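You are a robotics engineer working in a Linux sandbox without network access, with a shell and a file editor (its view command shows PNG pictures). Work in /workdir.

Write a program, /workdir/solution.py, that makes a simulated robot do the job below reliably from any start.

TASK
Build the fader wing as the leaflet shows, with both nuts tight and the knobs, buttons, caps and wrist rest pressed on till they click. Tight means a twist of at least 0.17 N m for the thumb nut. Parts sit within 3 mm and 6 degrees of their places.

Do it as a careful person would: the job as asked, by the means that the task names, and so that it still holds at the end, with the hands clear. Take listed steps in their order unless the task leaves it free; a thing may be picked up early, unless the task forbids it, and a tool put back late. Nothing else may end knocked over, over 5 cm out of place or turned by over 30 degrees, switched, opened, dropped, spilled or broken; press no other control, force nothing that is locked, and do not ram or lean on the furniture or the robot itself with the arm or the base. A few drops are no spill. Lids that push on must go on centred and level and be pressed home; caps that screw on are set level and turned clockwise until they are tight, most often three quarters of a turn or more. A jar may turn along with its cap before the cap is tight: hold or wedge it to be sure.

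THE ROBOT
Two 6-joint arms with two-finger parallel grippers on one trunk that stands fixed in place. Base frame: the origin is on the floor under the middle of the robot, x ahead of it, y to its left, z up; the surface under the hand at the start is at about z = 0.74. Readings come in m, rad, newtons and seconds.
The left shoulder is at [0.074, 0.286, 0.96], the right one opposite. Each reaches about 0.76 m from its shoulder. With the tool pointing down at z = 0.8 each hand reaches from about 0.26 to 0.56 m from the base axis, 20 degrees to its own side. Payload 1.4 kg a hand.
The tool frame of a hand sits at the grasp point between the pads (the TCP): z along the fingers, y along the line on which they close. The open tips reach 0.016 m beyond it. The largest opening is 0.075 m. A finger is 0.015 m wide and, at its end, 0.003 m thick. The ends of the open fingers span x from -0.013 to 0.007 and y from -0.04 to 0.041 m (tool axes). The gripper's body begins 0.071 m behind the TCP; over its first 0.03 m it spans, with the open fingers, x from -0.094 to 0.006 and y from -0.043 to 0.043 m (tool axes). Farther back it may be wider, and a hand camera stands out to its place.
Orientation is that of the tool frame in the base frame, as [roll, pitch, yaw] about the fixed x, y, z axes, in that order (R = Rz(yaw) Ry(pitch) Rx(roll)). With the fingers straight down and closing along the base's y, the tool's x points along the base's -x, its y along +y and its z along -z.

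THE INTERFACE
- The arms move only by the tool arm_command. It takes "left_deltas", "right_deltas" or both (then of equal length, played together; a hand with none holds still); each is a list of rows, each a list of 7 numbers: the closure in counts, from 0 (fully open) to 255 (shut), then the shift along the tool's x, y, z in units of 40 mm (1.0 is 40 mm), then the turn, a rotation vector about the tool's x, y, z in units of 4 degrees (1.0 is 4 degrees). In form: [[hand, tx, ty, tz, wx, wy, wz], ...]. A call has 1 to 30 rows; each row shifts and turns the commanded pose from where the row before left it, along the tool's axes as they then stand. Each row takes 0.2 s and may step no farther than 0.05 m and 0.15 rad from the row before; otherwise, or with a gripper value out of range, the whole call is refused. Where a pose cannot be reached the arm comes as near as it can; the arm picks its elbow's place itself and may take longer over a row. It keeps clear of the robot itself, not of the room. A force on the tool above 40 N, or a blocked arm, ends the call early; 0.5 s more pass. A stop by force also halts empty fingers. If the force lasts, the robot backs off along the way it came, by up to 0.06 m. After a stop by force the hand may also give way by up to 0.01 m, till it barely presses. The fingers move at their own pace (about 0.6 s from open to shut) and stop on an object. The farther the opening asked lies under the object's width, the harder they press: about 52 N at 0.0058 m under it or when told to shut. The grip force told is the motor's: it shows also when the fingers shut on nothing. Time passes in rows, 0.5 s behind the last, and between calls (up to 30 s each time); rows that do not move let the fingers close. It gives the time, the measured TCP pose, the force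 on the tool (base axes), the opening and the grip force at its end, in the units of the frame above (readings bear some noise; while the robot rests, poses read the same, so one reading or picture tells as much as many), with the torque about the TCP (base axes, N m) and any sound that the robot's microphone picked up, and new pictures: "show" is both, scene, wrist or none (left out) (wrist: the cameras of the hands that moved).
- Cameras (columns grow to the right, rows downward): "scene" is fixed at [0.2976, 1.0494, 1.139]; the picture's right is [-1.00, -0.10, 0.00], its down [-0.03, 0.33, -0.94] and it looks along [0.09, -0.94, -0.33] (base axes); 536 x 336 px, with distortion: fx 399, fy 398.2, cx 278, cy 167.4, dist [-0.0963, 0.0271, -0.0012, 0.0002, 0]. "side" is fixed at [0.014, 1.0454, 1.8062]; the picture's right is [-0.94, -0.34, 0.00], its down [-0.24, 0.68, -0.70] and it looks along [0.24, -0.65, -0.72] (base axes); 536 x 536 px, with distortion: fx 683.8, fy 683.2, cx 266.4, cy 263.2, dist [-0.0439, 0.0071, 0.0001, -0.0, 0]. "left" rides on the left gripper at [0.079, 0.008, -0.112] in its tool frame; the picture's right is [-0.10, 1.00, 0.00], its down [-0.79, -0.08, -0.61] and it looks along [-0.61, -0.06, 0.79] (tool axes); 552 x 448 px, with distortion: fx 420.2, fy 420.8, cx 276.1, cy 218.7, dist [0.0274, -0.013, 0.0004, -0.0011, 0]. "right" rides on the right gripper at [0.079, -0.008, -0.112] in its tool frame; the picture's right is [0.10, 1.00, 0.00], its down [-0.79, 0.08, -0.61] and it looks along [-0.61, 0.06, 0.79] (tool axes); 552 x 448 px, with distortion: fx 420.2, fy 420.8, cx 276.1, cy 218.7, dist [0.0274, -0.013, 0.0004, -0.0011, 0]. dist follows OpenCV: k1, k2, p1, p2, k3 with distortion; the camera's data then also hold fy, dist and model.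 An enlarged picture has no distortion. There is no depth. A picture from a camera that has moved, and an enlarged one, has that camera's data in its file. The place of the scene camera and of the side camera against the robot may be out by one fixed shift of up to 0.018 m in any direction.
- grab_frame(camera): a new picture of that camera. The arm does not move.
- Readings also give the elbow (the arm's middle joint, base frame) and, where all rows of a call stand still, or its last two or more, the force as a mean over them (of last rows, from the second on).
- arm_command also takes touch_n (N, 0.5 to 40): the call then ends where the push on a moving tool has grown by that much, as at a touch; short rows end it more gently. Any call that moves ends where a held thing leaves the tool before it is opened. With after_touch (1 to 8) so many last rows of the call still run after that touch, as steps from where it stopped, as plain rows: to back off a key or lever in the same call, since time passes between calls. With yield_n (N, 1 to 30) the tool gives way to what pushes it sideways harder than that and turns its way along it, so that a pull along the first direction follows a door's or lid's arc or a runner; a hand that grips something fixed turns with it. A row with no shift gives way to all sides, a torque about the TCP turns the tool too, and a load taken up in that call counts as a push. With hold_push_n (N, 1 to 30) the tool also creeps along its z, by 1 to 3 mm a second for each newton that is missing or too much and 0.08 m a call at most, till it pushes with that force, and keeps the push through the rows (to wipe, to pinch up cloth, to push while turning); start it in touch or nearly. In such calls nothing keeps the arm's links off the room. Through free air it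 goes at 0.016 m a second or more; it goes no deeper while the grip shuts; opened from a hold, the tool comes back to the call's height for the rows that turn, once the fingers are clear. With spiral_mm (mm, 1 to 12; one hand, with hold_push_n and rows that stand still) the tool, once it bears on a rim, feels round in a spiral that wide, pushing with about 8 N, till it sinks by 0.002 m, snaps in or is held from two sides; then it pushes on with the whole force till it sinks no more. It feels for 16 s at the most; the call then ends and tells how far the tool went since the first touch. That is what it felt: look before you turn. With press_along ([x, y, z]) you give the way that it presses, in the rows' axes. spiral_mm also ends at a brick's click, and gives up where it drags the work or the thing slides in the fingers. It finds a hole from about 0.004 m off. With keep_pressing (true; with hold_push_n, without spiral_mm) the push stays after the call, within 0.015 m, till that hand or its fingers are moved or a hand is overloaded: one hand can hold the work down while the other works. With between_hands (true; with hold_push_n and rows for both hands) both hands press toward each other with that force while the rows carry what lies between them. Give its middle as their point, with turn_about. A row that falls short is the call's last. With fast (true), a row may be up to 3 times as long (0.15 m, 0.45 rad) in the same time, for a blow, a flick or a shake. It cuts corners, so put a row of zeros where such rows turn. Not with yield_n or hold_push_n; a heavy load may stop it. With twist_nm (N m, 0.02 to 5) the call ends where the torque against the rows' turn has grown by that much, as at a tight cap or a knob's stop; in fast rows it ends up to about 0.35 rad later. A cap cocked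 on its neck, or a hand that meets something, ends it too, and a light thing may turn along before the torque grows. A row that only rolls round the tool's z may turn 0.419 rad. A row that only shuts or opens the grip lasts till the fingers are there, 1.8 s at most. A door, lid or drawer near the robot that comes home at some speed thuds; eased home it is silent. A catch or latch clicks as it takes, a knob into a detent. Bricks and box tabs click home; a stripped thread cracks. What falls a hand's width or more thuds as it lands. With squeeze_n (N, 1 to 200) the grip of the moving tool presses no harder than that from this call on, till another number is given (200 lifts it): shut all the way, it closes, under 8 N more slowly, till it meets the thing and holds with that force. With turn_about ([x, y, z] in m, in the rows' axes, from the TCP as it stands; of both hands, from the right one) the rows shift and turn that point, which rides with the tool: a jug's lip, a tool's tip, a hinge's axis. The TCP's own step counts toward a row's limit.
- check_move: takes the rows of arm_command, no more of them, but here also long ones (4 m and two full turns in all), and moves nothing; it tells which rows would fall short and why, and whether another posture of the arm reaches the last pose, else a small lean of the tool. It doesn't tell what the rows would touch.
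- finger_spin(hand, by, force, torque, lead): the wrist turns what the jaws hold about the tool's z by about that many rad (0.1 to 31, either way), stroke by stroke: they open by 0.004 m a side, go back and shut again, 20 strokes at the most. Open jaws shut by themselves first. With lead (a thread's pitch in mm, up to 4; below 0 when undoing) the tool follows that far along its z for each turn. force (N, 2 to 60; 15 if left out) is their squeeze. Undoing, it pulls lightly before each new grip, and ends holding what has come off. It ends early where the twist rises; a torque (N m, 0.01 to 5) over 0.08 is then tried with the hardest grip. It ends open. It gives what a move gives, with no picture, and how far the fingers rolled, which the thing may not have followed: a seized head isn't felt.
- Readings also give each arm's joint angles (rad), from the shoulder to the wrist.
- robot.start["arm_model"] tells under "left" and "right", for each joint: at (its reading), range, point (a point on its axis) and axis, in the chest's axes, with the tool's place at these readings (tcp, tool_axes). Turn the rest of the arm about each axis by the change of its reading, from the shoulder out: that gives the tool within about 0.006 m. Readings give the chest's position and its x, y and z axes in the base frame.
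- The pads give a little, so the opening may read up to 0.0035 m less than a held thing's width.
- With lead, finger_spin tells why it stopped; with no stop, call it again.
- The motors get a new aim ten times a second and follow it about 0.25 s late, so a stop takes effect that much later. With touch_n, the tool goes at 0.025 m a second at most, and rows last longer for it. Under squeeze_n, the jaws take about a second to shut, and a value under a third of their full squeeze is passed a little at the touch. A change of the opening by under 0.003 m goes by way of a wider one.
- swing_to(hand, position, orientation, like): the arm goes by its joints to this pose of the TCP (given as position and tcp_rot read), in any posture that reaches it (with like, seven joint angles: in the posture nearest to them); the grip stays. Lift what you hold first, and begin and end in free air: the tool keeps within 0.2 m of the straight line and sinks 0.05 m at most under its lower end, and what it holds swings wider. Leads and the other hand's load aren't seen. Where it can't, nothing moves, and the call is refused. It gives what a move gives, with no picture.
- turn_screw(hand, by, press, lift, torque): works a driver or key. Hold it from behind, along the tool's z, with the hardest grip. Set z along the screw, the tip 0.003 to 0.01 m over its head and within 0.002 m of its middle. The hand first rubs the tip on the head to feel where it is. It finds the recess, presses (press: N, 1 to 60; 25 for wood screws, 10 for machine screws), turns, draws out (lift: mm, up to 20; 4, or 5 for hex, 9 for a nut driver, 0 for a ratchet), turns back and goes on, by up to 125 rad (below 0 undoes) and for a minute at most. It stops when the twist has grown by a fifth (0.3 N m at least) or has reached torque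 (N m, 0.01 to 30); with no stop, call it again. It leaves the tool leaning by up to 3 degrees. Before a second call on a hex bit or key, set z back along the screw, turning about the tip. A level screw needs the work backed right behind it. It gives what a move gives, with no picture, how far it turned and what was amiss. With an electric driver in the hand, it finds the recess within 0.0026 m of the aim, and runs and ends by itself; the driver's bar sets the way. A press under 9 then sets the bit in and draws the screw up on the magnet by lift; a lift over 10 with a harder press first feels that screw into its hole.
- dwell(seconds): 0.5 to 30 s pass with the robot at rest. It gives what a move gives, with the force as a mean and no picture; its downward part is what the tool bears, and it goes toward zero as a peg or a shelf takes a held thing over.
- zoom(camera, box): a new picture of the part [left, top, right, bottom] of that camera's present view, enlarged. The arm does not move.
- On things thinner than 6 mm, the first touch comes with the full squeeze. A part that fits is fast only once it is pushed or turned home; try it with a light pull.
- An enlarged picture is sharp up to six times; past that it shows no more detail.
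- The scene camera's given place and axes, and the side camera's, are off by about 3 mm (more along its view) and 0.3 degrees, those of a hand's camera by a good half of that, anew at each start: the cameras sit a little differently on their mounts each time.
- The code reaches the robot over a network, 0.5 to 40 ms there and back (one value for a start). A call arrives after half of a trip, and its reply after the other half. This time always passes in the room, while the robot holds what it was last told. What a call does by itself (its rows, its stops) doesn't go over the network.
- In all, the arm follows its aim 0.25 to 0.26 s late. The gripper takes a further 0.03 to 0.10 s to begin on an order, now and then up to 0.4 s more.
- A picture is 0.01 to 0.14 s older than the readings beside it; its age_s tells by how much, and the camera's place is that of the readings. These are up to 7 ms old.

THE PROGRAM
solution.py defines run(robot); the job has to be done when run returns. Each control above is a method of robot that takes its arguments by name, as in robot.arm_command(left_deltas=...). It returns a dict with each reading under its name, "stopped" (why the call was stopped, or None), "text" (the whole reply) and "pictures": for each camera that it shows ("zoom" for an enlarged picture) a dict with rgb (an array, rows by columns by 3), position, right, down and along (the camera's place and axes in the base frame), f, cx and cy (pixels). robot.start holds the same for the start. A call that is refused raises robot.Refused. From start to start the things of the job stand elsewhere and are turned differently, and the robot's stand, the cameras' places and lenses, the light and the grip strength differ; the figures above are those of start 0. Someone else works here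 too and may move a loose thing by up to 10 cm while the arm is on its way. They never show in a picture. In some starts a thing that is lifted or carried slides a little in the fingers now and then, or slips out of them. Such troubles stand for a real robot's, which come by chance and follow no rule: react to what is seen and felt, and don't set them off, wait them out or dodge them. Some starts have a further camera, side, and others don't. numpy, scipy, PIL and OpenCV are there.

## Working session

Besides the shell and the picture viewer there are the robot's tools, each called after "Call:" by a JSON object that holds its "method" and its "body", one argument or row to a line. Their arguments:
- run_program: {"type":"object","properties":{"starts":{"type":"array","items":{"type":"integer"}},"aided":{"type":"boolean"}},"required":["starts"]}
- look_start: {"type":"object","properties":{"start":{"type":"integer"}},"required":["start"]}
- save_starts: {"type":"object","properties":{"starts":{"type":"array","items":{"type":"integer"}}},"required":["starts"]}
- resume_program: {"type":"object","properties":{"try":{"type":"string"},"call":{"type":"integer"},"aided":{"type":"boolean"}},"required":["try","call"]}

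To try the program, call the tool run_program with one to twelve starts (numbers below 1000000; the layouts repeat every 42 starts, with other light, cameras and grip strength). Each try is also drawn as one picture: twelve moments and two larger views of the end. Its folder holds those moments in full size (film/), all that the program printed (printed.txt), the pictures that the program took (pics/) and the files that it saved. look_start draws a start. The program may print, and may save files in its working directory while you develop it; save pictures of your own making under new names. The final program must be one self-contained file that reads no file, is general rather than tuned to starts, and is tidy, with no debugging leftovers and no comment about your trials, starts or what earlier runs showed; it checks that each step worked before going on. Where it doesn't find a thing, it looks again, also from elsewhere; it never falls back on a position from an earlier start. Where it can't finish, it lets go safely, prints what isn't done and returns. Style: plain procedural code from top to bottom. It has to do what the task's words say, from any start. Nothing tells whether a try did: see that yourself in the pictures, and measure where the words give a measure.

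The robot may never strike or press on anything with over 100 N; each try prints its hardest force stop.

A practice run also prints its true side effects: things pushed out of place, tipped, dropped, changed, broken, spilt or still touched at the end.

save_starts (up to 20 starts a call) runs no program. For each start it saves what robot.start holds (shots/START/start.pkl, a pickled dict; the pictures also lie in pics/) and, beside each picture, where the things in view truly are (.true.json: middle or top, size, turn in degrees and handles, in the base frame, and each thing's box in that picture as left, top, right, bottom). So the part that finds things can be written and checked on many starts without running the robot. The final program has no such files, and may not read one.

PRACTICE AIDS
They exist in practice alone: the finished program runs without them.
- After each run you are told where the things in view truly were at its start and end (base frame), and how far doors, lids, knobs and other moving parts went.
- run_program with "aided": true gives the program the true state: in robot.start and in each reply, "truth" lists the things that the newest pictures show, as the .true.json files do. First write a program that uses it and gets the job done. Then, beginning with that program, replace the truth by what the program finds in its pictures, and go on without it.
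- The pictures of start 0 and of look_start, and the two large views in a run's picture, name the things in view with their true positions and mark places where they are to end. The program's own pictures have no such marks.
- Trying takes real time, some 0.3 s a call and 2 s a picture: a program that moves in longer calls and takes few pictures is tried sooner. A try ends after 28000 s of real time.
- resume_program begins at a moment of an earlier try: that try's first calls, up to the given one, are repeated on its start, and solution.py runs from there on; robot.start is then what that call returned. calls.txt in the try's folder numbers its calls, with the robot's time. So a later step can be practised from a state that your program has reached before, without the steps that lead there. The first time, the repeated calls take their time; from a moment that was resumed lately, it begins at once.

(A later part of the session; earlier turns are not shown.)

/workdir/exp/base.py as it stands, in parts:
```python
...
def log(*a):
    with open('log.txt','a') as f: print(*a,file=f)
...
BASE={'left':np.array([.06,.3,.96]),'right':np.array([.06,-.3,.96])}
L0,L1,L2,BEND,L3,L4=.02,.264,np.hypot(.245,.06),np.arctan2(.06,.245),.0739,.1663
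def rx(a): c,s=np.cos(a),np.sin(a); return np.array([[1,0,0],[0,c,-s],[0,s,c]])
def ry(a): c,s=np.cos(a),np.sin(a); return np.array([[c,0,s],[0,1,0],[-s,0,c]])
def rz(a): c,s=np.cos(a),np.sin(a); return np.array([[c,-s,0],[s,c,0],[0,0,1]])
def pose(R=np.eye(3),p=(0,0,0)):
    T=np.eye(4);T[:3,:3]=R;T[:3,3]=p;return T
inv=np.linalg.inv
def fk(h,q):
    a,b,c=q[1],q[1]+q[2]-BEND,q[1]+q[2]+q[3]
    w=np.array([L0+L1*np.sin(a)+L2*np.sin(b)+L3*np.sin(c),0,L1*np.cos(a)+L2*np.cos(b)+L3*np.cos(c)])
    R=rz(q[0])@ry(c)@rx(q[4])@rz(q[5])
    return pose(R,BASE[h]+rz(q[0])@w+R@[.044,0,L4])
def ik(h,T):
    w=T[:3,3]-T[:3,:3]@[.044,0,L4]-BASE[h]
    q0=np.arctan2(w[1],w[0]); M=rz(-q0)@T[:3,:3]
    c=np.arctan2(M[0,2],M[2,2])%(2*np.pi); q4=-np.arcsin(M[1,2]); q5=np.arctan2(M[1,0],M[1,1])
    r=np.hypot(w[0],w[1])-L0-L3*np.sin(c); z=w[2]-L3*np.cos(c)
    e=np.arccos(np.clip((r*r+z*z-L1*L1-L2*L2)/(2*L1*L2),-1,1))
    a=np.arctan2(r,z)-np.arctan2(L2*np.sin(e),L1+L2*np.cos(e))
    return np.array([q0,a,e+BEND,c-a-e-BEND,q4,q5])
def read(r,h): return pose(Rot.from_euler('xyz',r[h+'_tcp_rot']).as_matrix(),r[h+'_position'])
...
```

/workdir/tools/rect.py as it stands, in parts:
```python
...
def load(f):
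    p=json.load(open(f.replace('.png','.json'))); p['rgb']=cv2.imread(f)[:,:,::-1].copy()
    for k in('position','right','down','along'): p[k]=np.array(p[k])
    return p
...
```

View /workdir/start0/pics/000_side.png

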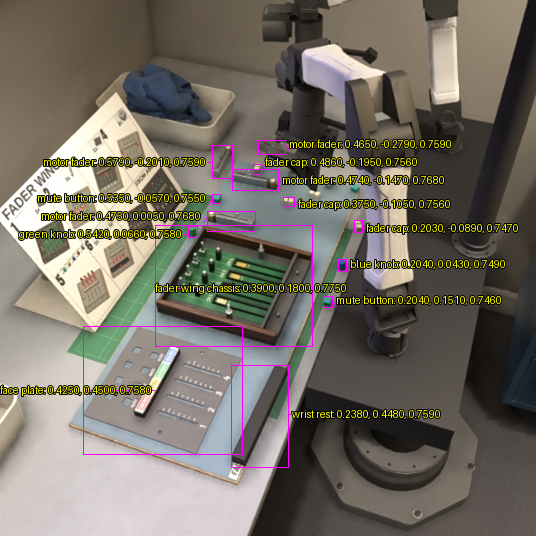

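```bash
cd /workdir && cat exp/e5.py && cat tools/dry.py tools/mont.py tools/ls.py && python -c "
import pickle,numpy as np
d=pickle.load(open('exp/cal.pkl','rb'))
for k,v in d.items():
    print(k,len(v),[(e['tag'],round(e['sc'],2)) for e in v][:70])
print(d[(0,'left')][0])
"
```

```text
def clear(T):
    P=np.array([[0,.04,.016],[0,-.04,.016],[-.095,.06,-.07],[-.095,-.06,-.07],[.1,0,-.1]])@T[:3,:3].T+T[:3,3]
    return P[:,2].min()>.825 and T[0,3]>.24 and P[:,0].max()<S['c'][0]+.19 and P[4,0]>.2
def main(robot):
    c=S['c']=np.array(thing('chassis')[0]['centre']); rng=np.random.default_rng(1)
    for h,n in (('left',26),('right',16)):
        if h=='right': jgo('left',pose(down(20),(.3,.5,.95)))
        else: jgo('right',pose(down(0),(.28,-.3,.95)))
        for g in (0,255,128,0):
            send(h,[S['cmd'][h]]*6,grip=g); snap(h,[0,0,552,448],'fing')
        k=0
        while k<n:
            P=c+rng.uniform(-.06,.06,3)*[1,1,0]
            az=np.degrees(np.arctan2(*(P-BASE[h])[1::-1]))
            R=rz(np.radians(az))@ry(-np.radians(rng.uniform(-15,35)))@rx(np.radians(rng.uniform(-25,25)))@down(rng.uniform(-110,110))
            T=viewpose(h,P,R,rng.uniform(.2,.42),(276,140))
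            if not(ok(h,T) and clear(T)): continue
            a,b=ik(h,S['cmd'][h]),ik(h,T)
            if not all(clear(fk(h,a+(b-a)*s)) for s in np.linspace(.3,1,10)): continue
            k+=1
            jgo(h,T,False); snap(h,[0,0,552,448],'ch go')
            settle(h,T); snap(h,[0,0,552,448],'ch')
            if k%2==0: zoom_at(h,P,2.2,'chz')
            if k%6==0:
                for sg in(1,-1):
                    send(h,[fk(h,b+sg*a*BAND) for a in(2,3,3,2,1,.5,0,0,0)]); snap(h,[0,0,552,448],'ch from%d'%sg)
import sys,pickle,json,glob,runpy,os,numpy as np
from scipy.spatial.transform import Rotation as Rot
class R:
    class Refused(Exception): pass
    def __init__(s,n):
        s.start=pickle.load(open(f'/workdir/shots/{n}/start.pkl','rb'))
        s.start['truth']=json.load(open(f'/workdir/shots/{n}/pics/000_side.true.json'))['things']
        s.r=dict(s.start); s.calls=0; s.rows=0; s.pics=0
    def arm_command(s,**k):
        s.calls+=1
        for h in('left','right'):
            rows=k.get(h+'_deltas')
            if rows is None: continue
            assert 1<=len(rows)<=30
            p=np.array(s.r[h+'_position']);Q=Rot.from_euler('xyz',s.r[h+'_tcp_rot'])
            for w in rows:
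                s.rows+=1
                assert np.linalg.norm(w[1:4])*.04<=.05 and np.radians(np.linalg.norm(w[4:])*4)<=.15
                p=p+Q.apply(np.array(w[1:4])*.04);Q=Q*Rot.from_rotvec(np.array(w[4:])*4,degrees=True)
            s.r=dict(s.r);s.r[h+'_position']=list(p);s.r[h+'_tcp_rot']=list(Q.as_euler('xyz'))
        return s.r
    def swing_to(s,hand,position,orientation,**k):
        s.r=dict(s.r);s.r[hand+'_position']=position;s.r[hand+'_tcp_rot']=orientation;return s.r
    def dwell(s,**k): return s.r
    def finger_spin(s,**k): return s.r
    def check_move(s,**k): return {'text':''}
    def grab_frame(s,camera): s.pics+=1; return {'pictures':{camera:s.start['pictures'][camera]},'truth':s.start['truth']}
    def zoom(s,camera,box): s.pics+=1; return {'pictures':{'zoom':s.start['pictures'][camera]},'truth':s.start['truth']}
os.makedirs('/tmp/dry',exist_ok=True);os.chdir('/tmp/dry')
for n in sys.argv[1:]:
    if os.path.exists('log.txt'): os.remove('log.txt')
    r=R(n); runpy.run_path('/workdir/solution.py')['run'](r); print('start',n,'calls',r.calls,'rows',r.rows,'pics',r.pics)
import sys,cv2,numpy as np
# usage: mont.py out cols scale files...
out,cols,sc=sys.argv[1],int(sys.argv[2]),float(sys.argv[3])
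ims=[]
for f in sys.argv[4:]:
    im=cv2.imread(f)
    im=cv2.resize(im,None,fx=sc,fy=sc,interpolation=cv2.INTER_CUBIC if sc>1 else cv2.INTER_AREA)
    lab='/'.join([p for p in f.split('/') if p not in('pics','runs','shots')])[-34:-4]
    cv2.putText(im,lab,(3,12),cv2.FONT_HERSHEY_SIMPLEX,0.4,(0,255,255),1)
    ims.append(im)
h=max(i.shape[0] for i in ims);w=max(i.shape[1] for i in ims)
rows=(len(ims)+cols-1)//cols
M=np.zeros((rows*h,cols*w,3),np.uint8)
for k,i in enumerate(ims):
    M[k//cols*h:k//cols*h+i.shape[0],k%cols*w:k%cols*w+i.shape[1]]=i
cv2.imwrite(out,M)
import pickle,sys
L=pickle.load(open(sys.argv[1]+'/log.pkl','rb'))['log']
print([(i+1,e['cam'],e['tag']) for i,e in enumerate([e for e in L if e['kind']=='pic'])])
(0, 'left') 73 [('ch go', np.float64(0.81)), ('ch', np.float64(0.81)), ('ch go', np.float64(0.81)), ('ch', np.float64(0.82)), ('chz', np.float64(0.79)), ('ch go', np.float64(0.83)), ('ch', np.float64(0.83)), ('ch go', np.float64(0.88)), ('ch', np.float64(0.88)), ('chz', np.float64(0.77)), ('ch go', np.float64(0.86)), ('ch', np.float64(0.87)), ('ch go', np.float64(0.8)), ('ch', np.float64(0.81)), ('chz', np.float64(0.83)), ('ch from1', np.float64(0.8)), ('ch from-1', np.float64(0.81)), ('ch go', np.float64(0.86)), ('ch', np.float64(0.87)), ('ch go', np.float64(0.87)), ('ch', np.float64(0.86)), ('chz', np.float64(0.73)), ('ch go', np.float64(0.86)), ('ch', np.float64(0.86)), ('ch go', np.float64(0.87)), ('ch', np.float64(0.88)), ('chz', np.float64(0.81)), ('ch go', np.float64(0.87)), ('ch', np.float64(0.85)), ('ch go', np.float64(0.83)), ('ch', np.float64(0.84)), ('chz', np.float64(0.85)), ('ch from1', np.float64(0.85)), ('ch from-1', np.float64(0.83)), ('ch go', np.float64(0.84)), ('ch', np.float64(0.84)), ('ch go', np.float64(0.86)), ('ch', np.float64(0.86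)), ('chz', np.float64(0.76)), ('ch go', np.float64(0.82)), ('ch', np.float64(0.81)), ('ch go', np.float64(0.81)), ('ch', np.float64(0.81)), ('chz', np.float64(0.83)), ('ch go', np.float64(0.89)), ('ch', np.float64(0.89)), ('ch go', np.float64(0.79)), ('ch', np.float64(0.77)), ('chz', np.float64(0.87)), ('ch from1', np.float64(0.76)), ('ch from-1', np.float64(0.76)), ('ch go', np.float64(0.74)), ('ch', np.float64(0.59)), ('ch go', np.float64(0.89)), ('ch', np.float64(0.87)), ('chz', np.float64(0.77)), ('ch go', np.float64(0.76)), ('ch', np.float64(0.76)), ('ch go', np.float64(0.78)), ('ch', np.float64(0.78)), ('chz', np.float64(0.81)), ('ch go', np.float64(0.79)), ('ch', np.float64(0.79)), ('ch go', np.float64(0.85)), ('ch', np.float64(0.85)), ('chz', np.float64(0.75)), ('ch from1', np.float64(0.87)), ('ch from-1', np.float64(0.86)), ('ch go', np.float64(0.89)), ('ch', np.float64(0.88))]
(0, 'right') 44 [('ch go', np.float64(0.79)), ('ch', np.float64(0.79)), ('ch go', np.float64(0.81)), ('ch', np.float64(0.81)), ('chz', np.float64(0.76)), ('ch go', np.float64(0.8)), ('ch', np.float64(0.79)), ('ch go', np.float64(0.77)), ('ch', np.float64(0.77)), ('chz', np.float64(0.78)), ('ch go', np.float64(0.83)), ('ch', np.float64(0.83)), ('ch go', np.float64(0.79)), ('ch', np.float64(0.8)), ('chz', np.float64(0.73)), ('ch from1', np.float64(0.79)), ('ch from-1', np.float64(0.8)), ('ch go', np.float64(0.76)), ('ch', np.float64(0.76)), ('ch go', np.float64(0.85)), ('ch', np.float64(0.85)), ('chz', np.float64(0.72)), ('ch go', np.float64(0.81)), ('ch', np.float64(0.82)), ('ch go', np.float64(0.77)), ('ch', np.float64(0.8)), ('chz', np.float64(0.77)), ('ch go', np.float64(0.85)), ('ch', np.float64(0.83)), ('ch go', np.float64(0.8)), ('ch', np.float64(0.8)), ('chz', np.float64(0.76)), ('ch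 from1', np.float64(0.8)), ('ch from-1', np.float64(0.8)), ('ch go', np.float64(0.75)), ('ch', np.float64(0.74)), ('ch go', np.float64(0.77)), ('ch', np.float64(0.79)), ('chz', np.float64(0.79)), ('ch go', np.float64(0.83)), ('ch', np.float64(0.83)), ('ch go', np.float64(0.78)), ('ch', np.float64(0.78)), ('chz', np.float64(0.75))]
(13, 'left') 73 [('ch go', np.float64(0.77)), ('ch', np.float64(0.77)), ('ch go', np.float64(0.72)), ('ch', np.float64(0.72)), ('chz', np.float64(0.79)), ('ch go', np.float64(0.72)), ('ch', np.float64(0.73)), ('ch go', np.float64(0.83)), ('ch', np.float64(0.82)), ('chz', np.float64(0.72)), ('ch go', np.float64(0.8)), ('ch', np.float64(0.82)), ('ch go', np.float64(0.78)), ('ch', np.float64(0.79)), ('chz', np.float64(0.81)), ('ch from1', np.float64(0.78)), ('ch from-1', np.float64(0.79)), ('ch go', np.float64(0.79)), ('ch', np.float64(0.81)), ('ch go', np.float64(0.81)), ('ch', np.float64(0.82)), ('chz', np.float64(0.73)), ('ch go', np.float64(0.77)), ('ch', np.float64(0.77)), ('ch go', np.float64(0.79)), ('ch', np.float64(0.8)), ('chz', np.float64(0.78)), ('ch go', np.float64(0.8)), ('ch', np.float64(0.81)), ('ch go', np.float64(0.74)), ('ch', np.float64(0.75)), ('chz', np.float64(0.68)), ('ch from1', np.float64(0.76)), ('ch from-1', np.float64(0.75)), ('ch go', np.float64(0.74)), ('ch', np.float64(0.73)), ('ch go', np.float64(0.8)), ('ch', np.float64(0.8)), ('chz', np.float64(0.75)), ('ch go', np.float64(0.77)), ('ch', np.float64(0.77)), ('ch go', np.float64(0.77)), ('ch', np.float64(0.77)), ('chz', np.float64(0.83)), ('ch go', np.float64(0.8)), ('ch', np.float64(0.82)), ('ch go', np.float64(0.71)), ('ch', np.float64(0.73)), ('chz', np.float64(0.82)), ('ch from1', np.float64(0.74)), ('ch from-1', np.float64(0.73)), ('ch go', np.float64(0.79)),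 ('ch', np.float64(0.79)), ('ch go', np.float64(0.74)), ('ch', np.float64(0.74)), ('chz', np.float64(0.83)), ('ch go', np.float64(0.69)), ('ch', np.float64(0.71)), ('ch go', np.float64(0.83)), ('ch', np.float64(0.85)), ('chz', np.float64(0.79)), ('ch go', np.float64(0.74)), ('ch', np.float64(0.73)), ('ch go', np.float64(0.77)), ('ch', np.float64(0.76)), ('chz', np.float64(0.74)), ('ch from1', np.float64(0.74)), ('ch from-1', np.float64(0.77)), ('ch go', np.float64(0.74)), ('ch', np.float64(0.77))]
(13, 'right') 44 [('ch go', np.float64(0.85)), ('ch', np.float64(0.84)), ('ch go', np.float64(0.8)), ('ch', np.float64(0.82)), ('chz', np.float64(0.77)), ('ch go', np.float64(0.38)), ('ch', np.float64(0.37)), ('ch go', np.float64(0.8)), ('ch', np.float64(0.55)), ('chz', np.float64(0.67)), ('ch go', np.float64(0.78)), ('ch', np.float64(0.78)), ('ch go', np.float64(0.48)), ('ch', np.float64(0.5)), ('chz', np.float64(0.38)), ('ch from1', np.float64(0.74)), ('ch from-1', np.float64(0.45)), ('ch go', np.float64(0.76)), ('ch', np.float64(0.75)), ('ch go', np.float64(0.76)), ('ch', np.float64(0.76)), ('chz', np.float64(0.69)), ('ch go', np.float64(0.55)), ('ch', np.float64(0.55)), ('ch go', np.float64(0.43)), ('ch', np.float64(0.42)), ('chz', np.float64(0.34)), ('ch go', np.float64(0.74)), ('ch', np.float64(0.56)), ('ch go', np.float64(0.8)), ('ch', np.float64(0.8)), ('chz', np.float64(0.78)), ('ch from1', np.float64(0.79)), ('ch from-1', np.float64(0.79)), ('ch go', np.float64(0.79)), ('ch', np.float64(0.8)), ('ch go', np.float64(0.48)), ('ch', np.float64(0.49)), ('chz', np.float64(0.42)), ('ch go', np.float64(0.77)), ('ch', np.float64(0.76)), ('ch go', np.float64(0.77)), ('ch', np.float64(0.77)), ('chz', np.float64(0.67))]
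(16, 'left') 73 [('ch go', np.float64(0.81)), ('ch', np.float64(0.81)), ('ch go', np.float64(0.79)), ('ch', np.float64(0.78)), ('chz', np.float64(0.74)), ('ch go', np.float64(0.78)), ('ch', np.float64(0.77)), ('ch go', np.float64(0.84)), ('ch', np.float64(0.84)), ('chz', np.float64(0.79)), ('ch go', np.float64(0.79)), ('ch', np.float64(0.82)), ('ch go', np.float64(0.79)), ('ch', np.float64(0.8)), ('chz', np.float64(0.81)), ('ch from1', np.float64(0.8)), ('ch from-1', np.float64(0.78)), ('ch go', np.float64(0.83)), ('ch', np.float64(0.86)), ('ch go', np.float64(0.82)), ('ch', np.float64(0.82)), ('chz', np.float64(0.75)), ('ch go', np.float64(0.8)), ('ch', np.float64(0.8)), ('ch go', np.float64(0.84)), ('ch', np.float64(0.83)), ('chz', np.float64(0.77)), ('ch go', np.float64(0.73)), ('ch', np.float64(0.73)), ('ch go', np.float64(0.76)), ('ch', np.float64(0.76)), ('chz', np.float64(0.74)), ('ch from1', np.float64(0.76)), ('ch from-1', np.float64(0.77)), ('ch go', np.float64(0.73)), ('ch', np.float64(0.73)), ('ch go', np.float64(0.84)), ('ch', np.float64(0.83)), ('chz', np.float64(0.76)), ('ch go', np.float64(0.81)), ('ch', np.float64(0.8)), ('ch go', np.float64(0.76)), ('ch', np.float64(0.76)), ('chz', np.float64(0.84)), ('ch go', np.float64(0.78)), ('ch', np.float64(0.77)), ('ch go', np.float64(0.84)), ('ch', np.float64(0.84)), ('chz', np.float64(0.77)), ('ch from1', np.float64(0.85)), ('ch from-1', np.float64(0.83)), ('ch go', np.float64(0.72)), ('ch', np.float64(0.72)), ('ch go', np.float64(0.85)), ('ch', np.float64(0.86)), ('chz', np.float64(0.78)), ('ch go', np.float64(0.72)), ('ch', np.float64(0.73)), ('ch go', np.float64(0.73)), ('ch', np.float64(0.71)), ('chz', np.float64(0.77)), ('ch go', np.float64(0.77)), ('ch', np.float64(0.76)), ('ch go', np.float64(0.76)), ('ch',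 np.float64(0.75)), ('chz', np.float64(0.76)), ('ch from1', np.float64(0.74)), ('ch from-1', np.float64(0.72)), ('ch go', np.float64(0.76)), ('ch', np.float64(0.77))]
(16, 'right') 44 [('ch go', np.float64(0.77)), ('ch', np.float64(0.78)), ('ch go', np.float64(0.72)), ('ch', np.float64(0.73)), ('chz', np.float64(0.78)), ('ch go', np.float64(0.81)), ('ch', np.float64(0.84)), ('ch go', np.float64(0.83)), ('ch', np.float64(0.84)), ('chz', np.float64(0.73)), ('ch go', np.float64(0.74)), ('ch', np.float64(0.75)), ('ch go', np.float64(0.76)), ('ch', np.float64(0.74)), ('chz', np.float64(0.71)), ('ch from1', np.float64(0.75)), ('ch from-1', np.float64(0.74)), ('ch go', np.float64(0.76)), ('ch', np.float64(0.76)), ('ch go', np.float64(0.75)), ('ch', np.float64(0.75)), ('chz', np.float64(0.76)), ('ch go', np.float64(0.77)), ('ch', np.float64(0.75)), ('ch go', np.float64(0.77)), ('ch', np.float64(0.76)), ('chz', np.float64(0.7)), ('ch go', np.float64(0.72)), ('ch', np.float64(0.71)), ('ch go', np.float64(0.72)), ('ch', np.float64(0.72)), ('chz', np.float64(0.73)), ('ch from1', np.float64(0.72)), ('ch from-1', np.float64(0.73)), ('ch go', np.float64(0.74)), ('ch', np.float64(0.73)), ('ch go', np.float64(0.74)), ('ch', np.float64(0.73)), ('chz', np.float64(0.73)), ('ch go', np.float64(0.8)), ('ch', np.float64(0.85)), ('ch go', np.float64(0.81)), ('ch', np.float64(0.8)), ('chz', np.float64(0.72))]
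{'tag': 'ch go', 'sc': np.float64(0.8099638408999599), 'I': (array([[ 7.77570968e+08, -4.14421025e+07, -7.87438338e+07,
         4.67566135e+05,  3.12505393e+05,  1.62051654e+07],
       [-4.14421025e+07,  1.08434029e+09,  2.57796034e+08,
         2.08911901e+06,  1.62983188e+06,  3.63631703e+05],
       [-7.87438338e+07,  2.57796034e+08,  1.41022614e+08,
         5.87325420e+06, -1.12135103e+06, -2.09739801e+06],
       [ 4.67566135e+05,  2.08911901e+06,  5.87325420e+06,
         2.32101121e+06,  1.60980852e+05,  4.20520737e+05],
       [ 3.12505393e+05,  1.62983188e+06, -1.12135103e+06,
         1.60980852e+05,  1.60149847e+06, -1.71032398e+06],
       [ 1.62051654e+07,  3.63631703e+05, -2.09739801e+06,
         4.20520737e+05, -1.71032398e+06,  4.90186813e+06]]), array([ 0.01199783, -0.07390133,  0.35586187])), 'M': array([[ 0.99182215,  0.12748887, -0.00595099,  0.01572145],
       [ 0.08372661, -0.61475793,  0.78425923, -0.08389236],
       [ 0.0963259 , -0.77834393, -0.62040474,  0.3741865 ],
       [ 0.        ,  0.        ,  0.        ,  1.        ]]), 'C': array([[1.   , 0.   , 0.   , 0.39 ],
       [0.   , 1.   , 0.   , 0.18 ],
       [0.   , 0.   , 1.   , 0.749],
       [0.   , 0.   , 0.   , 1.   ]]), 'cam': array([[ 0.98499188,  0.15460172,  0.07674181,  0.3479    ],
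       [ 0.15495898, -0.59627508, -0.78768252,  0.4176    ],
       [-0.07601784,  0.78775272, -0.61128303,  1.0442    ],
       [ 0.        ,  0.        ,  0.        ,  1.        ]]), 'tool': array([[-0.26469324,  0.96379173, -0.03229522,  0.3576    ],
       [ 0.9338317 ,  0.24782127, -0.25795927,  0.3136    ],
       [-0.24061557, -0.09843838, -0.96561588,  0.9555    ],
       [ 0.        ,  0.        ,  0.        ,  1.        ]]), 'cmd': array([[-0.25678058,  0.96632587, -0.01667458,  0.35706059],
       [ 0.93178367,  0.24294731, -0.26973284,  0.3143964 ],
       [-0.25659878, -0.08479926, -0.96279081,  0.95717462],
       [ 0.        ,  0.        ,  0.        ,  1.        ]])}
```

```bash
cd /workdir && cat > exp/f1.py <<'EOF'
exec(open('exp/base.py').read())
from scipy.optimize import least_squares
D=pickle.load(open('exp/cal.pkl','rb'))
def frames(h,q):
    a,b,c=q[1],q[1]+q[2]-BEND,q[1]+q[2]+q[3]
    Z=rz(q[0]); u=lambda t:Z@np.array([np.sin(t),0,np.cos(t)])
    p1=BASE[h]+Z@[L0,0,0]; p2=p1+L1*u(a); p3=p2+L2*u(b); p4=p3+L3*u(c)
    R=Z@ry(c)@rx(q[4])@rz(q[5])
    return np.array([BASE[h],p1,p2,p3,p4,p4]),np.array([[0,0,1],Z[:,1],Z[:,1],Z[:,1],(Z@ry(c))[:,0],R[:,2]]),R
def grav(h,q):
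    P,A,R=frames(h,q)
    ms=[(1,1.3,(P[1]+P[2])/2),(2,1.0,(P[2]+P[3])/2),(3,.45,(P[3]+P[4])/2),(4,.4,P[4]+R[:,2]*.02),(5,.7,P[4]+R@[.015,0,.08])]
    t=np.zeros(6)
    for k,m,c in ms:
        for j in range(k+1): t[j]+=np.cross(c-P[j],[0,0,-9.81*m])@A[j]
    return t
def prep(key):
    s,h=key; E=[e for e in D[key] if e['sc']>.69]
    for e in E:
        e['q']=ik(h,e['tool']); e['qc']=ik(h,e['cmd']); e['g']=grav(h,e['q'])
        A,c=e['I']; Cv=inv(A)*1.0+np.diag([1e-4**2]*3+[5e-4**2]*3); e['L']=np.linalg.cholesky(inv(Cv)).T
    Mo=np.mean([inv(e['tool'])@e['cam'] for e in E],0)
    return E,Mo
def se(x): return pose(Rot.from_rotvec(x[3:]).as_matrix(),x[:3])
def fit(key,feats,verbose=True):
    s,h=key; E,Mo=prep(key)
    def res(x,raw=False):
        out=[]
        for e in E:
            q=e['q'].copy()
            for i,f in enumerate(feats): q=q+x[9+6*i:15+6*i]*f[0](e)
            T=fk(h,q)@Mo@se(x[:6]); C=e['C']@se(np.r_[x[6:8],0,0,0,x[8]])
            Dm=e['M']@inv(inv(T)@C); c=e['I'][1]
            r=np.r_[Dm[:3,:3]@c+Dm[:3,3]-c,Rot.from_matrix(Dm[:3,:3]).as_rotvec()]
            out.append(r if raw else e['L']@r)
        if raw: return np.array(out)
        return np.r_[np.concatenate(out),x/np.r_[[.003]*3,[.005]*3,.001,.001,.002,np.concatenate([[f[1]]*6 for f in feats])]]
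    r=least_squares(res,np.zeros(9+6*len(feats)),loss='soft_l1',x_scale=.01,max_nfev=15)
    R=res(r.x,True)
    print(key,'cost %.0f n %d'%(r.cost,len(E)),'rms',(R.std(0)*1000).round(2),'mount',(r.x[:9]*1000).round(1))
    if verbose:
        for i,f in enumerate(feats): print('    ',f[2],(r.x[9+6*i:15+6*i]*1000).round(1))
    return E,R,r.x
F=dict(off=(lambda e:1,.1,'off'),g=(lambda e:e['g'],.03,'grav'),gain=(lambda e:e['q']-[0,.4,1.4,1.2,0,0],.05,'gain'),err=(lambda e:e['qc']-e['q'],1,'err'),
  sg=(lambda e:np.tanh(e['g']/.03)*[0,0,0,1,1,1],.03,'sgn g'),sq=(lambda e:(e['q']-[0,.4,1.4,1.2,0,0])**2,.05,'sq'),se=(lambda e:np.sign(e['qc']-e['q']),.02,'sgn e'))
if __name__=='__main__':
  for fs in (['off'],['off','g'],['off','gain'],['off','g','gain']):
    print(fs)
    for key in D: fit(key,[F[k] for k in fs],len(fs)>1)
EOF
OMP_NUM_THREADS=1 python exp/f1.py
```

```text
['off']
(0, 'left') cost 1480 n 72 rms [0.8  0.92 0.69 3.62 2.85 2.94] mount [ 0.   0.1 -2.  -1.   1.3  1.  11.2  1.4 -2.6]
(0, 'right') cost 1417 n 44 rms [1.71 1.32 1.05 3.76 5.05 4.33] mount [-0.6  1.2 -0.7  0.  -5.9  0.2 -4.3 -4.   0. ]
(13, 'left') cost 1349 n 71 rms [0.87 0.83 0.75 2.51 2.94 2.9 ] mount [-0.7 -0.2 -4.2 -1.8  1.7  1.6 -0.9 -1.9  1.9]
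(13, 'right') cost 1114 n 26 rms [1.74 1.29 1.56 5.97 3.99 3.16] mount [ -0.8   9.   -2.4   7.    9.7 -25.9 -10.   -2.9  -8.8]
(16, 'left') cost 1560 n 73 rms [0.99 0.9  0.74 3.31 3.07 2.57] mount [ 1.5  0.3 -0.3 -3.   0.7 -0.1 -0.6 -0.9  1.8]
(16, 'right') cost 925 n 44 rms [0.83 1.02 0.71 3.85 3.52 3.31] mount [ 0.1  0.1 -1.4 -7.6  0.6 -0.3  1.8 -0.5 12.7]
['off', 'g']
(0, 'left') cost 1765 n 72 rms [0.75 0.89 0.59 3.56 3.28 3.04] mount [ 1.6 -3.1  1.8 -0.4 -8.5  9.1 14.9  2.3 -1.4]
     off [ -2.  -12.7   1.5 -44.8 -16.7  13.1]
     grav [ 0.   0.3 -2.1 15.8  1.6  0.9]
(0, 'right') cost 2029 n 44 rms [2.09 1.53 1.15 7.47 9.08 7.3 ] mount [ 0.5  3.3 -1.5  4.6 -9.7 -5.2 -4.8 -3.5  2.2]
     off [-3.8 -0.9  0.8 10.  41.9  1.9]
     grav [ 0.   0.4  5.2  3.2  1.1 -0.2]
(13, 'left') cost 1010 n 71 rms [0.71 0.67 0.49 2.5  2.91 2.2 ] mount [-0.7 -1.3 -3.  -1.3  2.5  1.8 -1.1 -0.8  1.2]
     off [  8.5 -25.4   9.9  -9.6  25.5  12.2]
     grav [-0.   1.5  0.9 11.3  0.7 45.3]
(13, 'right') cost 3844 n 26 rms [ 2.63  2.2   1.7  18.39 15.47  9.78] mount [-1.2  2.2  1.9  2.   3.  -6.  -6.8  2.9 -4.5]
     off [-0.7  1.   1.1  1.   6.4 -6.8]
     grav [-0.   0.9  6.1  0.7  0.6 -0. ]
(16, 'left') cost 1260 n 73 rms [0.75 0.78 0.66 2.99 2.98 2.09] mount [ 1.3 -1.2  1.2 -2.9  1.1  0.3 -1.6 -0.4  3.7]
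     off [ 12.7 -20.2  -4.4   7.6  25.9  -8.9]
     grav [ 0.   1.6  2.  12.2  5.8  2.6]
(16, 'right') cost 946 n 44 rms [0.79 0.98 0.61 5.34 3.81 3.32] mount [-0.6  1.2 -1.3 -3.8  5.4 -9.5  3.1 -2.6  0.9]
     off [  1.8  -1.5  -0.4  -5.4  23.5 -11. ]
     grav [-0.   0.6 -0.  -1.2  2.2 -0.2]
['off', 'gain']
(0, 'left') cost 1489 n 72 rms [0.91 0.79 0.72 3.65 3.21 2.73] mount [ 1.7 -3.5  2.4 -1.7 -6.3  9.2 13.5  1.6  1. ]
     off [ -3.7  -8.2 -15.8 -36.2 -17.   11.5]
     gain [ -0.2   5.9   1.2 -14.1  -4.8   0.1]
(0, 'right') cost 1533 n 44 rms [1.31 1.26 0.92 5.1  5.57 7.21] mount [-0.3  1.6 -1.9  3.1 -6.5 -3.2 -2.7 -4.4  0. ]
     off [-0.1  9.4 13.1 22.9 45.5  1.4]
     gain [-5.6 -0.7 -7.2 -0.4 -4.9  2.5]
(13, 'left') cost 1151 n 71 rms [0.83 0.72 0.56 2.25 2.68 2.55] mount [-0.4 -0.7 -3.8 -1.8  1.8  1.5  1.5 -0.7  0.9]
     off [  8.4  -2.7   4.4 -10.8  25.3  12.2]
     gain [-7.7 -1.2 -1.9 -6.1  2.4 -0.2]
(13, 'right') cost 1655 n 26 rms [ 1.91  1.25  1.59 14.85 11.12 12.6 ] mount [ -1.7   3.5   6.2   8.3   9.2 -17.2  -7.5   7.5 -11.4]
     off [  3.9  14.7  14.9  14.4  17.7 -19.5]
     gain [ 1.5  1.1 -0.3 -6.8 -2.8  5.6]
(16, 'left') cost 1435 n 73 rms [1.   0.79 0.7  3.07 3.22 2.17] mount [ 1.4 -0.1 -0.  -3.4  0.8  0.   0.7 -0.9  0.6]
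     off [11.2  4.8 -4.   6.6 25.9 -5.6]
     gain [-5.5 -0.1 -1.8 -6.2  0.4  0. ]
(16, 'right') cost 883 n 44 rms [0.81 1.   0.67 3.63 3.87 2.55] mount [ -1.4  -0.4  -0.6  -6.7   7.8 -10.    3.7  -3.4   4.3]
     off [ -1.    1.2  -0.7  -3.6  24.9 -13.4]
     gain [ 2.7  5.4 -0.5 -2.7 -2.3 -1.3]
['off', 'g', 'gain']
(0, 'left') cost 1665 n 72 rms [0.84 0.8  0.75 3.59 2.89 2.42] mount [ 1.4 -4.2  3.4 -0.7 -7.9 10.2 15.7  1.9 -0.7]
     off [ -2.5  -4.4  -6.3 -30.2 -17.2  13.3]
     grav [ 0.  -0.  -3.9 16.1  2.7  0.2]
     gain [-3.3  1.8 -3.2 -9.1 -2.6 -0.2]
(0, 'right') cost 2064 n 44 rms [1.75 1.64 1.45 5.85 6.14 6.41] mount [-1.7  3.9 -2.   3.4 -7.5 -4.7 -3.3 -6.1  1.4]
     off [-1.3 -1.6  1.2 13.9 44.7  0.6]
     grav [-0.   0.2  5.8  3.4  0.3 -0.2]
     gain [ -6.5   2.9 -12.9   4.2  -2.7   2.7]
(13, 'left') cost 1403 n 71 rms [0.83 0.85 0.61 3.27 3.33 2.87] mount [ 0.6 -2.1 -2.8 -4.3 -2.8  2.   1.9 -2.8  0.1]
     off [ 1.  -1.3 -1.  -3.3 22.   3.4]
     grav [ 0.   0.2 -0.9  3.9 -1.4  0.1]
     gain [-2.6  1.2  1.2 -3.1  3.1  0.2]
(13, 'right') cost 1189 n 26 rms [1.93 1.62 1.67 8.71 5.74 5.37] mount [ -2.1   8.8  -3.6  11.4  11.2 -21.1 -11.7  -2.9  -9.3]
     off [  3.2   1.2   0.6   8.4  24.3 -24. ]
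     grav [-0.   1.3  5.   7.7  0.5  0.1]
     gain [ 2.1 -1.7 -1.4 -2.5 -2.7  1.7]
(16, 'left') cost 1236 n 73 rms [0.76 0.77 0.67 2.83 2.84 2.19] mount [ 1.3 -1.1  1.  -1.6  0.7  0.6 -1.  -1.4  2.7]
     off [ 10.1 -42.3   3.3   7.8  25.4 -10.6]
     grav [  0.    4.6  -0.4  14.7  22.9 -16.2]
     gain [ -1.7 -23.1   0.1   0.9  11.   -0.2]
(16, 'right') cost 851 n 44 rms [0.81 0.95 0.63 3.74 4.22 2.51] mount [ 0.2 -0.2 -0.9 -5.9 -0.1 -0.1  0.4 -1.  12.6]
     off [  4.7 -21.6 -18.1  -4.1  24.5 -27.5]
     grav [ -0.    2.3   4.   -2.2  13.2 -22.2]
     gain [ 4.  -5.7  1.5  1.2  6.2 -2.1]
```

```bash
cd /workdir && python - <<'EOF'
s=open('exp/f1.py').read()
a=s.index('def fit('); b=s.index('F=dict')
s=s[:a]+'''def fit(key,feats,verbose=True):
    s,h=key; E,Mo=prep(key); n=9+6*len(feats); x=np.zeros(n)
    pr=np.r_[[.002]*3,[.004]*3,.02,.02,.002,np.concatenate([np.ones(6)*f[1] for f in feats])]**-2.
    for it in range(12):
        A=np.diag(pr); b=-pr*x; R=[]; cost=0
        for e in E:
            Fm=np.array([np.ones(6)*f[0](e) for f in feats]); q=e['q']+(x[9:].reshape(-1,6)*Fm).sum(0)
            T=fk(h,q)@Mo@se(x[:6]); C=e['C']@se(np.r_[x[6:8],0,0,0,x[8]])
            Dm=e['M']@inv(inv(T)@C); c=e['I'][1]; cw=T[:3,:3]@c+T[:3,3]; Rt=T[:3,:3].T
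            r=np.r_[Dm[:3,:3]@c+Dm[:3,3]-c,Rot.from_matrix(Dm[:3,:3]).as_rotvec()]; R.append(r)
            P,Ax,_=frames(h,q); Jq=-np.r_[Rt@np.cross(Ax,cw-P).T,Rt@Ax.T]; I=np.eye(3)
            Jm=-np.block([[I,np.cross(I,c).T],[0*I,I]])
            Jc=np.c_[np.r_[Rt[:,0],0,0,0],np.r_[Rt[:,1],0,0,0],np.r_[Rt@np.cross([0,0,1],cw-C[:3,3]),Rt[:,2]]]
            J=e['L']@np.hstack([Jm,Jc]+[Jq*f for f in Fm]); z=e['L']@r; w=1/(1+z@z/100)
            e['dq']=np.linalg.solve(Jq,r); e['dqs']=np.sqrt(np.diag(inv((e['L']@Jq).T@(e['L']@Jq))))
            A+=w*J.T@J; b+=w*J.T@z; cost+=np.log(1+z@z/100)*100
        x+=np.linalg.solve(A,b)
    R=np.array(R)
    print(key,'cost %.0f'%(cost/len(E)),'rms',(R.std(0)*1000).round(2),'mount',(x[:9]*1000).round(1))
    if verbose:
        print('    ',*[f[2]+str((x[9+6*i:15+6*i]*1000).round(1)) for i,f in enumerate(feats)])
    return E,R,x
'''+s[b:]
open('exp/f1.py','w').write(s)
EOF
OMP_NUM_THREADS=1 python exp/f1.py
```

```text
['off']
(0, 'left') cost 94 rms [0.78 0.91 0.7  3.78 2.99 2.96] mount [ 0.1  0.2 -2.3 -1.4  1.1  0.8 11.4  2.7 -0. ]
(0, 'right') cost 116 rms [1.25 1.11 0.96 3.57 4.13 3.54] mount [-1.9 -0.7  0.2 -3.3 -0.7  0.6 -3.7 -2.1 -0. ]
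(13, 'left') cost 92 rms [0.86 0.82 0.77 2.59 3.07 2.95] mount [-0.5 -0.5 -4.2 -2.5  1.8  1.7 -1.3 -1.9  0. ]
(13, 'right') cost 112 rms [1.3  1.21 0.89 2.28 2.47 2.12] mount [ 0.9  2.6 -2.3 -4.  -3.5 -3.4 -7.4 -5.4 -0. ]
(16, 'left') cost 101 rms [0.99 0.88 0.73 3.77 3.19 2.66] mount [ 1.2  0.5 -0.4 -2.9  1.2  0.1 -1.  -1.7  0. ]
(16, 'right') cost 98 rms [0.83 0.99 0.7  3.99 3.6  3.29] mount [-0.1  0.  -1.5 -7.5  0.5  0.4  7.3 -5.   0.1]
['off', 'g']
(0, 'left') cost 69 rms [0.58 0.65 0.52 3.48 3.19 2.42] mount [ 0.  -0.4 -1.3 -0.   1.1  0.8 10.7  3.4 -0. ]
     off[ -0.8 -28.1   8.  -56.2 -16.4  26.1] grav[ 0.   1.7  1.  10.   3.5 31.8]
(0, 'right') cost 111 rms [1.34 1.1  0.96 3.36 4.02 2.59] mount [-1.7 -1.   0.6 -3.  -1.3  0.1 -5.1 -3.9 -0. ]
     off[ 1.1 -5.7  3.2 41.6 51.8  7. ] grav[ 0.   1.1  0.2 -0.9  7.7 16.3]
(13, 'left') cost 65 rms [0.69 0.66 0.5  2.73 3.04 2.28] mount [-0.6 -1.4 -3.1 -1.5  2.3  2.1 -1.8 -1.5  0. ]
     off[  6.4 -29.6  10.  -10.1  25.4  11.1] grav[ 0.   1.8  1.5 11.3  3.4 45. ]
(13, 'right') cost 108 rms [1.3  1.16 0.94 1.69 2.43 1.89] mount [ 0.9  0.7  0.5 -1.4 -3.1 -3.1 -7.5 -4.4 -0. ]
     off[ -2.9  20.6  11.7  54.8  22.9 -64.3] grav[ 0.   0.3 -5.1 15.6 18.9  4.1]
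(16, 'left') cost 79 rms [0.73 0.74 0.68 3.31 3.11 2.08] mount [ 1.2 -1.   1.3 -2.2  1.2  0.2 -2.2 -1.9  0. ]
     off[  9.2 -21.7  -1.2   7.1  26.7  -8.7] grav[ 0.   1.7  1.4 13.3  8.9  7.8]
(16, 'right') cost 93 rms [0.79 0.98 0.63 3.76 3.77 2.91] mount [ 0.   0.  -1.3 -6.7  0.1  0.1  5.6 -5.9  0. ]
     off[ -4.8  -8.   -9.3  -4.6  24.1 -27.4] grav[ 0.   1.   2.1 -0.6  5.3  6.9]
['off', 'gain']
(0, 'left') cost 78 rms [0.69 0.71 0.53 3.23 2.92 2.5 ] mount [ 0.3 -0.2 -1.6 -0.9  0.5  0.2 14.   3.1 -0. ]
     off[ -0.8  -2.   -1.4 -54.6 -16.7  28.3] gain[ -5.8  -1.4  -4.5 -10.5   2.3   0.1]
(0, 'right') cost 106 rms [1.14 1.07 0.91 3.24 3.27 2.92] mount [-1.6 -0.3 -0.3 -3.8 -1.7 -0.3 -3.9 -3.  -0. ]
     off[ 9.5 13.6 -6.9 44.3 51.6  6.7] gain[-10.1   6.4   1.4   0.9  -7.1  -0. ]
(13, 'left') cost 78 rms [0.81 0.71 0.58 2.34 2.83 2.68] mount [-0.5 -0.6 -4.2 -2.4  1.8  1.6  1.3 -1.2  0. ]
     off[  7.   -1.7   5.1 -11.5  25.1  11.7] gain[-8.4 -2.2 -2.5 -5.8  2.8 -0.3]
(13, 'right') cost 107 rms [1.3  1.13 0.87 1.66 2.38 2.04] mount [ 0.9  0.5  0.7 -3.7 -3.9 -3.7 -6.1 -2.7 -0. ]
     off[ -0.6  34.6 -36.2  70.1  23.4 -64.5] gain[ -2.4   0.5  -0.  -11.2  -7.8  -0.6]
(16, 'left') cost 94 rms [0.97 0.78 0.7  3.63 3.28 2.26] mount [ 1.2  0.4 -0.4 -2.9  1.1  0.1  0.1 -1.7  0. ]
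     off[ 9.2  4.5 -1.6  4.9 26.8 -6.6] gain[-6.3 -1.1 -2.6 -5.7 -0.5  0. ]
(16, 'right') cost 93 rms [0.81 0.97 0.65 3.7  4.03 2.58] mount [-0.1 -0.5 -0.6 -7.2  0.6  0.5  6.2 -5.6  0.1]
     off[ -7.9   1.8  -1.3  -2.8  24.6 -28.2] gain[ 3.7  5.4  0.6 -1.3 -1.1 -1.2]
['off', 'g', 'gain']
(0, 'left') cost 65 rms [0.54 0.65 0.51 3.15 2.56 2.48] mount [ 0.  -0.3 -1.6  1.2  0.9  0.7 12.5  2.9 -0. ]
     off[ -2.  -15.2  -9.7 -55.9 -16.7  26.2] grav[ 0.   0.9  3.   7.3 20.5  5.9] gain[-4.3  2.  -0.4 -2.6 12.1 -0.2]
(0, 'right') cost 105 rms [1.07 1.06 0.88 3.32 3.41 2.93] mount [-1.5 -0.1 -0.1 -5.1 -2.5 -1.  -3.1 -2.8 -0. ]
     off[ 10.3  16.4 -18.4  47.7  50.5   5.6] grav[  0.    0.    1.4  -6.  -27.1 -32.5] gain[-12.4   5.1   0.2  -3.1 -23.8  -1.3]
(13, 'left') cost 63 rms [0.67 0.66 0.49 2.57 2.71 2.38] mount [-0.7 -1.1 -3.6 -1.3  2.3  2.2 -0.6 -1.4  0. ]
     off[  6.7 -25.5   9.3 -10.8  25.3  11.1] grav[ 0.   1.9  0.7 12.1 10.1 30.2] gain[-4.5 -5.1 -0.9  1.   5.  -0.1]
(13, 'right') cost 104 rms [1.29 1.09 0.9  1.55 2.42 2.05] mount [ 0.9  0.4  0.6 -0.1 -3.3 -3.2 -6.2 -3.4 -0. ]
     off[ -1.2   2.2  18.6  54.1  23.4 -65. ] grav[  0.    3.   -8.2  20.5  41.3 -83.4] gain[ -2.3 -18.9   0.   -2.7  13.5  -3.7]
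(16, 'left') cost 77 rms [0.71 0.73 0.68 3.39 2.92 2.18] mount [ 1.1 -0.7  0.8 -1.1  1.5  0.4 -1.9 -2.1  0. ]
     off[  8.4 -33.   12.1   5.7  26.7  -9.1] grav[ 0.   3.4 -1.5 18.6 21.2 -3.9] gain[ -2.1 -13.    0.5   5.1   8.3  -0.1]
(16, 'right') cost 91 rms [0.8  0.95 0.66 3.52 3.86 2.69] mount [-0.1 -0.  -1.1 -5.5  0.9  0.7  6.  -5.1  0. ]
     off[ -3.7 -13.5 -17.9  -4.1  25.1 -26.9] grav[  0.    1.8   3.    0.4  20.2 -48.8] gain[-0.1 -3.1  2.8  2.1  9.4 -2.5]
```

```bash
cd /workdir && cat > /tmp/a.py <<'EOF'
exec(open('exp/f1.py').read().split("if __name__")[0])
E,R,x=fit((0,'left'),[F['off'],F['g']])
pq=None
for e in E[:44]:
    print(e['tag'].ljust(9),(e['dq']*1000).round(0).astype(int),(e['dqs']*1000).round(0).astype(int),' mv',None if pq is None else ((e['q']-pq)*1000).round(0).astype(int),' err',((e['qc']-e['q'])*1000).round().astype(int),e['g'][3:].round(1)); pq=e['q']
EOF
OMP_NUM_THREADS=1 python /tmp/a.py
```

```text
(0, 'left') cost 69 rms [0.58 0.65 0.52 3.48 3.19 2.42] mount [ 0.  -0.4 -1.3 -0.   1.1  0.8 10.7  3.4 -0. ]
     off[ -0.8 -28.1   8.  -56.2 -16.4  26.1] grav[ 0.   1.7  1.  10.   3.5 31.8]
ch go     [-1  0  0  2  0  2] [1 2 3 2 1 1]  mv None  err [ 10 -17  12  -8  13  15] [-0.1 -0.1  0. ]
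ch        [4 0 1 0 3 4] [1 2 3 2 1 1]  mv [  8 -12  14  -6  13  14]  err [ 2 -5 -2 -2 -1  1] [-0.1 -0.1  0. ]
ch go     [-1 -4  6 -7 -1 -5] [1 2 3 2 1 2]  mv [ -441   118  -121   127  -337 -2598]  err [ -8  14 -21  17 -14 -14] [-0.3 -0.1 -0. ]
ch        [-4 -2  3 -4 -3 -6] [1 2 3 2 1 2]  mv [ -8  18 -21  16 -12 -12]  err [ 0 -4  0  1 -1 -2] [-0.3 -0.  -0. ]
chz       [-3 -1  2 -4 -2 -5] [1 2 3 2 1 2]  mv [0 0 0 0 0 0]  err [ 0 -4  0  1 -1 -2] [-0.3 -0.  -0. ]
ch go     [-3 -2  2  2 -2  0] [2 3 4 3 2 2]  mv [ 350   -4  -39  -63  470 1110]  err [  5 -20 -19  -9  11   9] [-0.2 -0.3  0. ]
ch        [-2 -4  4  0 -2  0] [2 3 4 3 2 3]  mv [  5 -17 -15  -8  11  10]  err [ 0 -3 -4 -1  1 -1] [-0.2 -0.3  0. ]
ch go     [ 1  2 -4  2 -1 -1] [1 1 2 2 1 1]  mv [-326  -13  439 -647 -395 -799]  err [ -6   2  17 -15 -10 -16] [ 0.2 -0.1  0. ]
ch        [ 0  2 -1  1 -2  0] [1 1 2 2 1 1]  mv [ -6   0  20 -11 -10 -16]  err [ 0  2 -4 -4  0  0] [ 0.2 -0.1  0. ]
chz       [ 0  5 -6  4 -1  0] [1 1 2 2 2 1]  mv [0 0 0 0 0 0]  err [ 0  2 -4 -4  0  0] [ 0.2 -0.1  0. ]
ch go     [  1  -8  13 -13  -2  -3] [1 2 3 3 1 1]  mv [ -90  436 -569  441 -225 1893]  err [ -4  19 -17  14 -13  14] [-0.3  0.2 -0. ]
ch        [ -2  -7  12 -10  -3  -3] [1 2 3 3 1 1]  mv [ -4  17 -13  11  -9  15]  err [ 0  1 -3  3 -4 -2] [-0.3  0.2 -0. ]
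ch go     [-8  4 -6  3 -5 -4] [2 3 4 2 2 2]  mv [  64 -662  390   12  145  840]  err [  7 -18  14  11  13  16] [ 0.2  0.2 -0. ]
ch        [-7  3 -5  3 -4 -4] [2 3 3 2 2 2]  mv [  8 -14  19   9  12  16]  err [-1 -4 -5  2  1  0] [ 0.2  0.1 -0. ]
chz       [-4 -2  3 -3 -2 -3] [2 3 3 2 2 2]  mv [0 0 0 0 0 0]  err [-1 -4 -5  2  1  0] [ 0.2  0.1 -0. ]
ch from1  [-4  5 -7  5 -6 -3] [2 3 4 2 2 2]  mv [  4  14 -18  11  -8   9]  err [ -5 -18  12 -10   8  -9] [ 0.2  0.2 -0. ]
ch from-1 [-8  3 -5  3 -2 -3] [2 3 3 2 2 2]  mv [ -6 -29  31 -23  24 -15]  err [  1  11 -19  13 -16   6] [ 0.2  0.1 -0. ]
ch go     [-2  1 -3  0  1  0] [1 2 3 3 1 1]  mv [  409   170   247  -574   337 -2618]  err [  4  15  13 -15  11 -15] [ 0.3 -0.2  0. ]
ch        [ 2  0 -2  1  2 -1] [1 1 2 2 1 1]  mv [  4  20  12 -10   9 -13]  err [ 0 -5  1 -5  2 -2] [ 0.3 -0.2  0. ]
ch go     [ 1 -4  4 -4  1 -4] [1 2 3 2 1 1]  mv [-277   47 -491  728 -215 2466]  err [ -7  17 -24  14  -7  12] [-0.   0.1  0. ]
ch        [-1 -4  5 -2 -1  0] [1 2 3 2 1 1]  mv [ -7  15 -17  11  -8  11]  err [ 0  1 -7  4  1  2] [-0.1  0.1  0. ]
chz       [-3 -3  3 -1 -3 -2] [1 2 3 2 1 2]  mv [0 0 0 0 0 0]  err [ 0  1 -7  4  1  2] [-0.1  0.1  0. ]
ch go     [-3 -4  5 -6 -2  1] [1 2 3 2 1 2]  mv [  143    20   -50   141    10 -1191]  err [  3  16 -22  15   9 -13] [-0.3  0.   0. ]
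ch        [-1 -4  4 -5  0 -1] [1 2 3 2 1 2]  mv [  5  11 -15  13  10 -11]  err [-2  5 -7  2 -1 -1] [-0.4 -0.   0. ]
ch go     [-3  4 -2  5 -5 -4] [1 1 2 2 1 1]  mv [ -524  -148   461  -542  -502 -1635]  err [ -9 -19  15 -13 -17 -14] [ 0.1  0.2 -0. ]
ch        [-6  2 -1  3 -5 -6] [1 2 2 2 1 1]  mv [ -8 -21  23 -17 -15  -8]  err [-1  2 -8  4 -2 -6] [ 0.1  0.2 -0. ]
chz       [-5  5 -3  4 -5 -4] [1 2 2 2 1 1]  mv [0 0 0 0 0 0]  err [-1  2 -8  4 -2 -6] [ 0.1  0.2 -0. ]
ch go     [-6 -2  3 -5 -7 -5] [1 1 2 2 1 1]  mv [ 246  195 -236  255  420   80]  err [  2  19 -22  14   8   7] [-0.3 -0.1 -0. ]
ch        [-3 -2  3 -3 -5 -3] [1 2 2 2 1 1]  mv [  2  24 -16  14   6   6]  err [ 0 -4 -6  0  2  1] [-0.3 -0.1 -0. ]
ch go     [ 0  1 -1  2  1  2] [2 2 2 2 2 2]  mv [ 328 -298  305 -172  241   15]  err [  5 -13   9  -8  14  12] [-0.  -0.2  0. ]
ch        [ 5  0 -1  2  1  3] [2 2 2 2 1 2]  mv [  5 -13  12  -7  13  17]  err [ 0  0 -2 -2  1 -4] [-0.  -0.2  0. ]
chz       [ 2  3 -5  5 -1 -1] [2 2 2 2 2 2]  mv [0 0 0 0 0 0]  err [ 0  0 -2 -2  1 -4] [-0.  -0.2  0. ]
ch from1  [ 4  1  0  2 -1  2] [2 2 2 2 2 2]  mv [  9  14 -14  12  -9   9]  err [ -9 -14  11 -14  11 -13] [-0.  -0.2  0. ]
ch from-1 [-1  2 -2  4  1  3] [2 2 2 2 1 2]  mv [-12 -26  32 -27  25 -22]  err [  3  12 -21  13 -14   9] [-0.  -0.2  0. ]
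ch go     [ 2  1 -1  1  6  3] [1 2 3 2 1 2]  mv [ 162    0 -335  246  -28 1821]  err [  4  -1 -23  16  -8  11] [ 0.1 -0.1  0. ]
ch        [ 5  2 -3  3  5  5] [1 2 3 2 1 2]  mv [  4   1 -12  13  -9  11]  err [  0  -2 -11   4   0  -1] [ 0.1 -0.1  0. ]
ch go     [ 0  2 -4  6 -1  0] [1 1 2 2 1 2]  mv [-405   15  274 -230 -343 -406]  err [ -5  15  11 -10  -9 -10] [-0.   0.1 -0. ]
ch        [ 0  2 -3  5  0  1] [1 1 2 2 1 2]  mv [ -6  12  15  -8  -7 -11]  err [ 1  3 -4 -2 -2  1] [-0.   0.1 -0. ]
chz       [ 0  1 -1  2  0  0] [1 2 2 2 1 2]  mv [0 0 0 0 0 0]  err [ 1  3 -4 -2 -2  1] [-0.   0.1 -0. ]
ch go     [-2 -4  6 -4 -4 -6] [1 2 3 2 2 2]  mv [ -97  234 -317   97  -93 1278]  err [ -7  14 -17  13 -15   8] [ 0.   0.2 -0. ]
ch        [-5 -3  5 -3 -5 -5] [1 2 3 2 2 2]  mv [ -5  15 -13  12 -11  10]  err [-2 -1 -4  2 -4 -3] [0.  0.2 0. ]
ch go     [-6 -1  3 -4 -4 -2] [2 3 4 3 1 2]  mv [   61   -71  -172   344   164 -1173]  err [  6 -16 -24  15  10 -10] [-0.2  0.1 -0. ]
ch        [-4 -2  2 -1 -2 -2] [2 3 4 3 1 2]  mv [  6 -16 -20  12  12 -11]  err [-1  0 -4  2 -2  1] [-0.2  0.1 -0. ]
chz       [-3 -2  4 -2 -1 -2] [1 2 3 2 1 2]  mv [0 0 0 0 0 0]  err [-1  0 -4  2 -2  1] [-0.2  0.1 -0. ]
```

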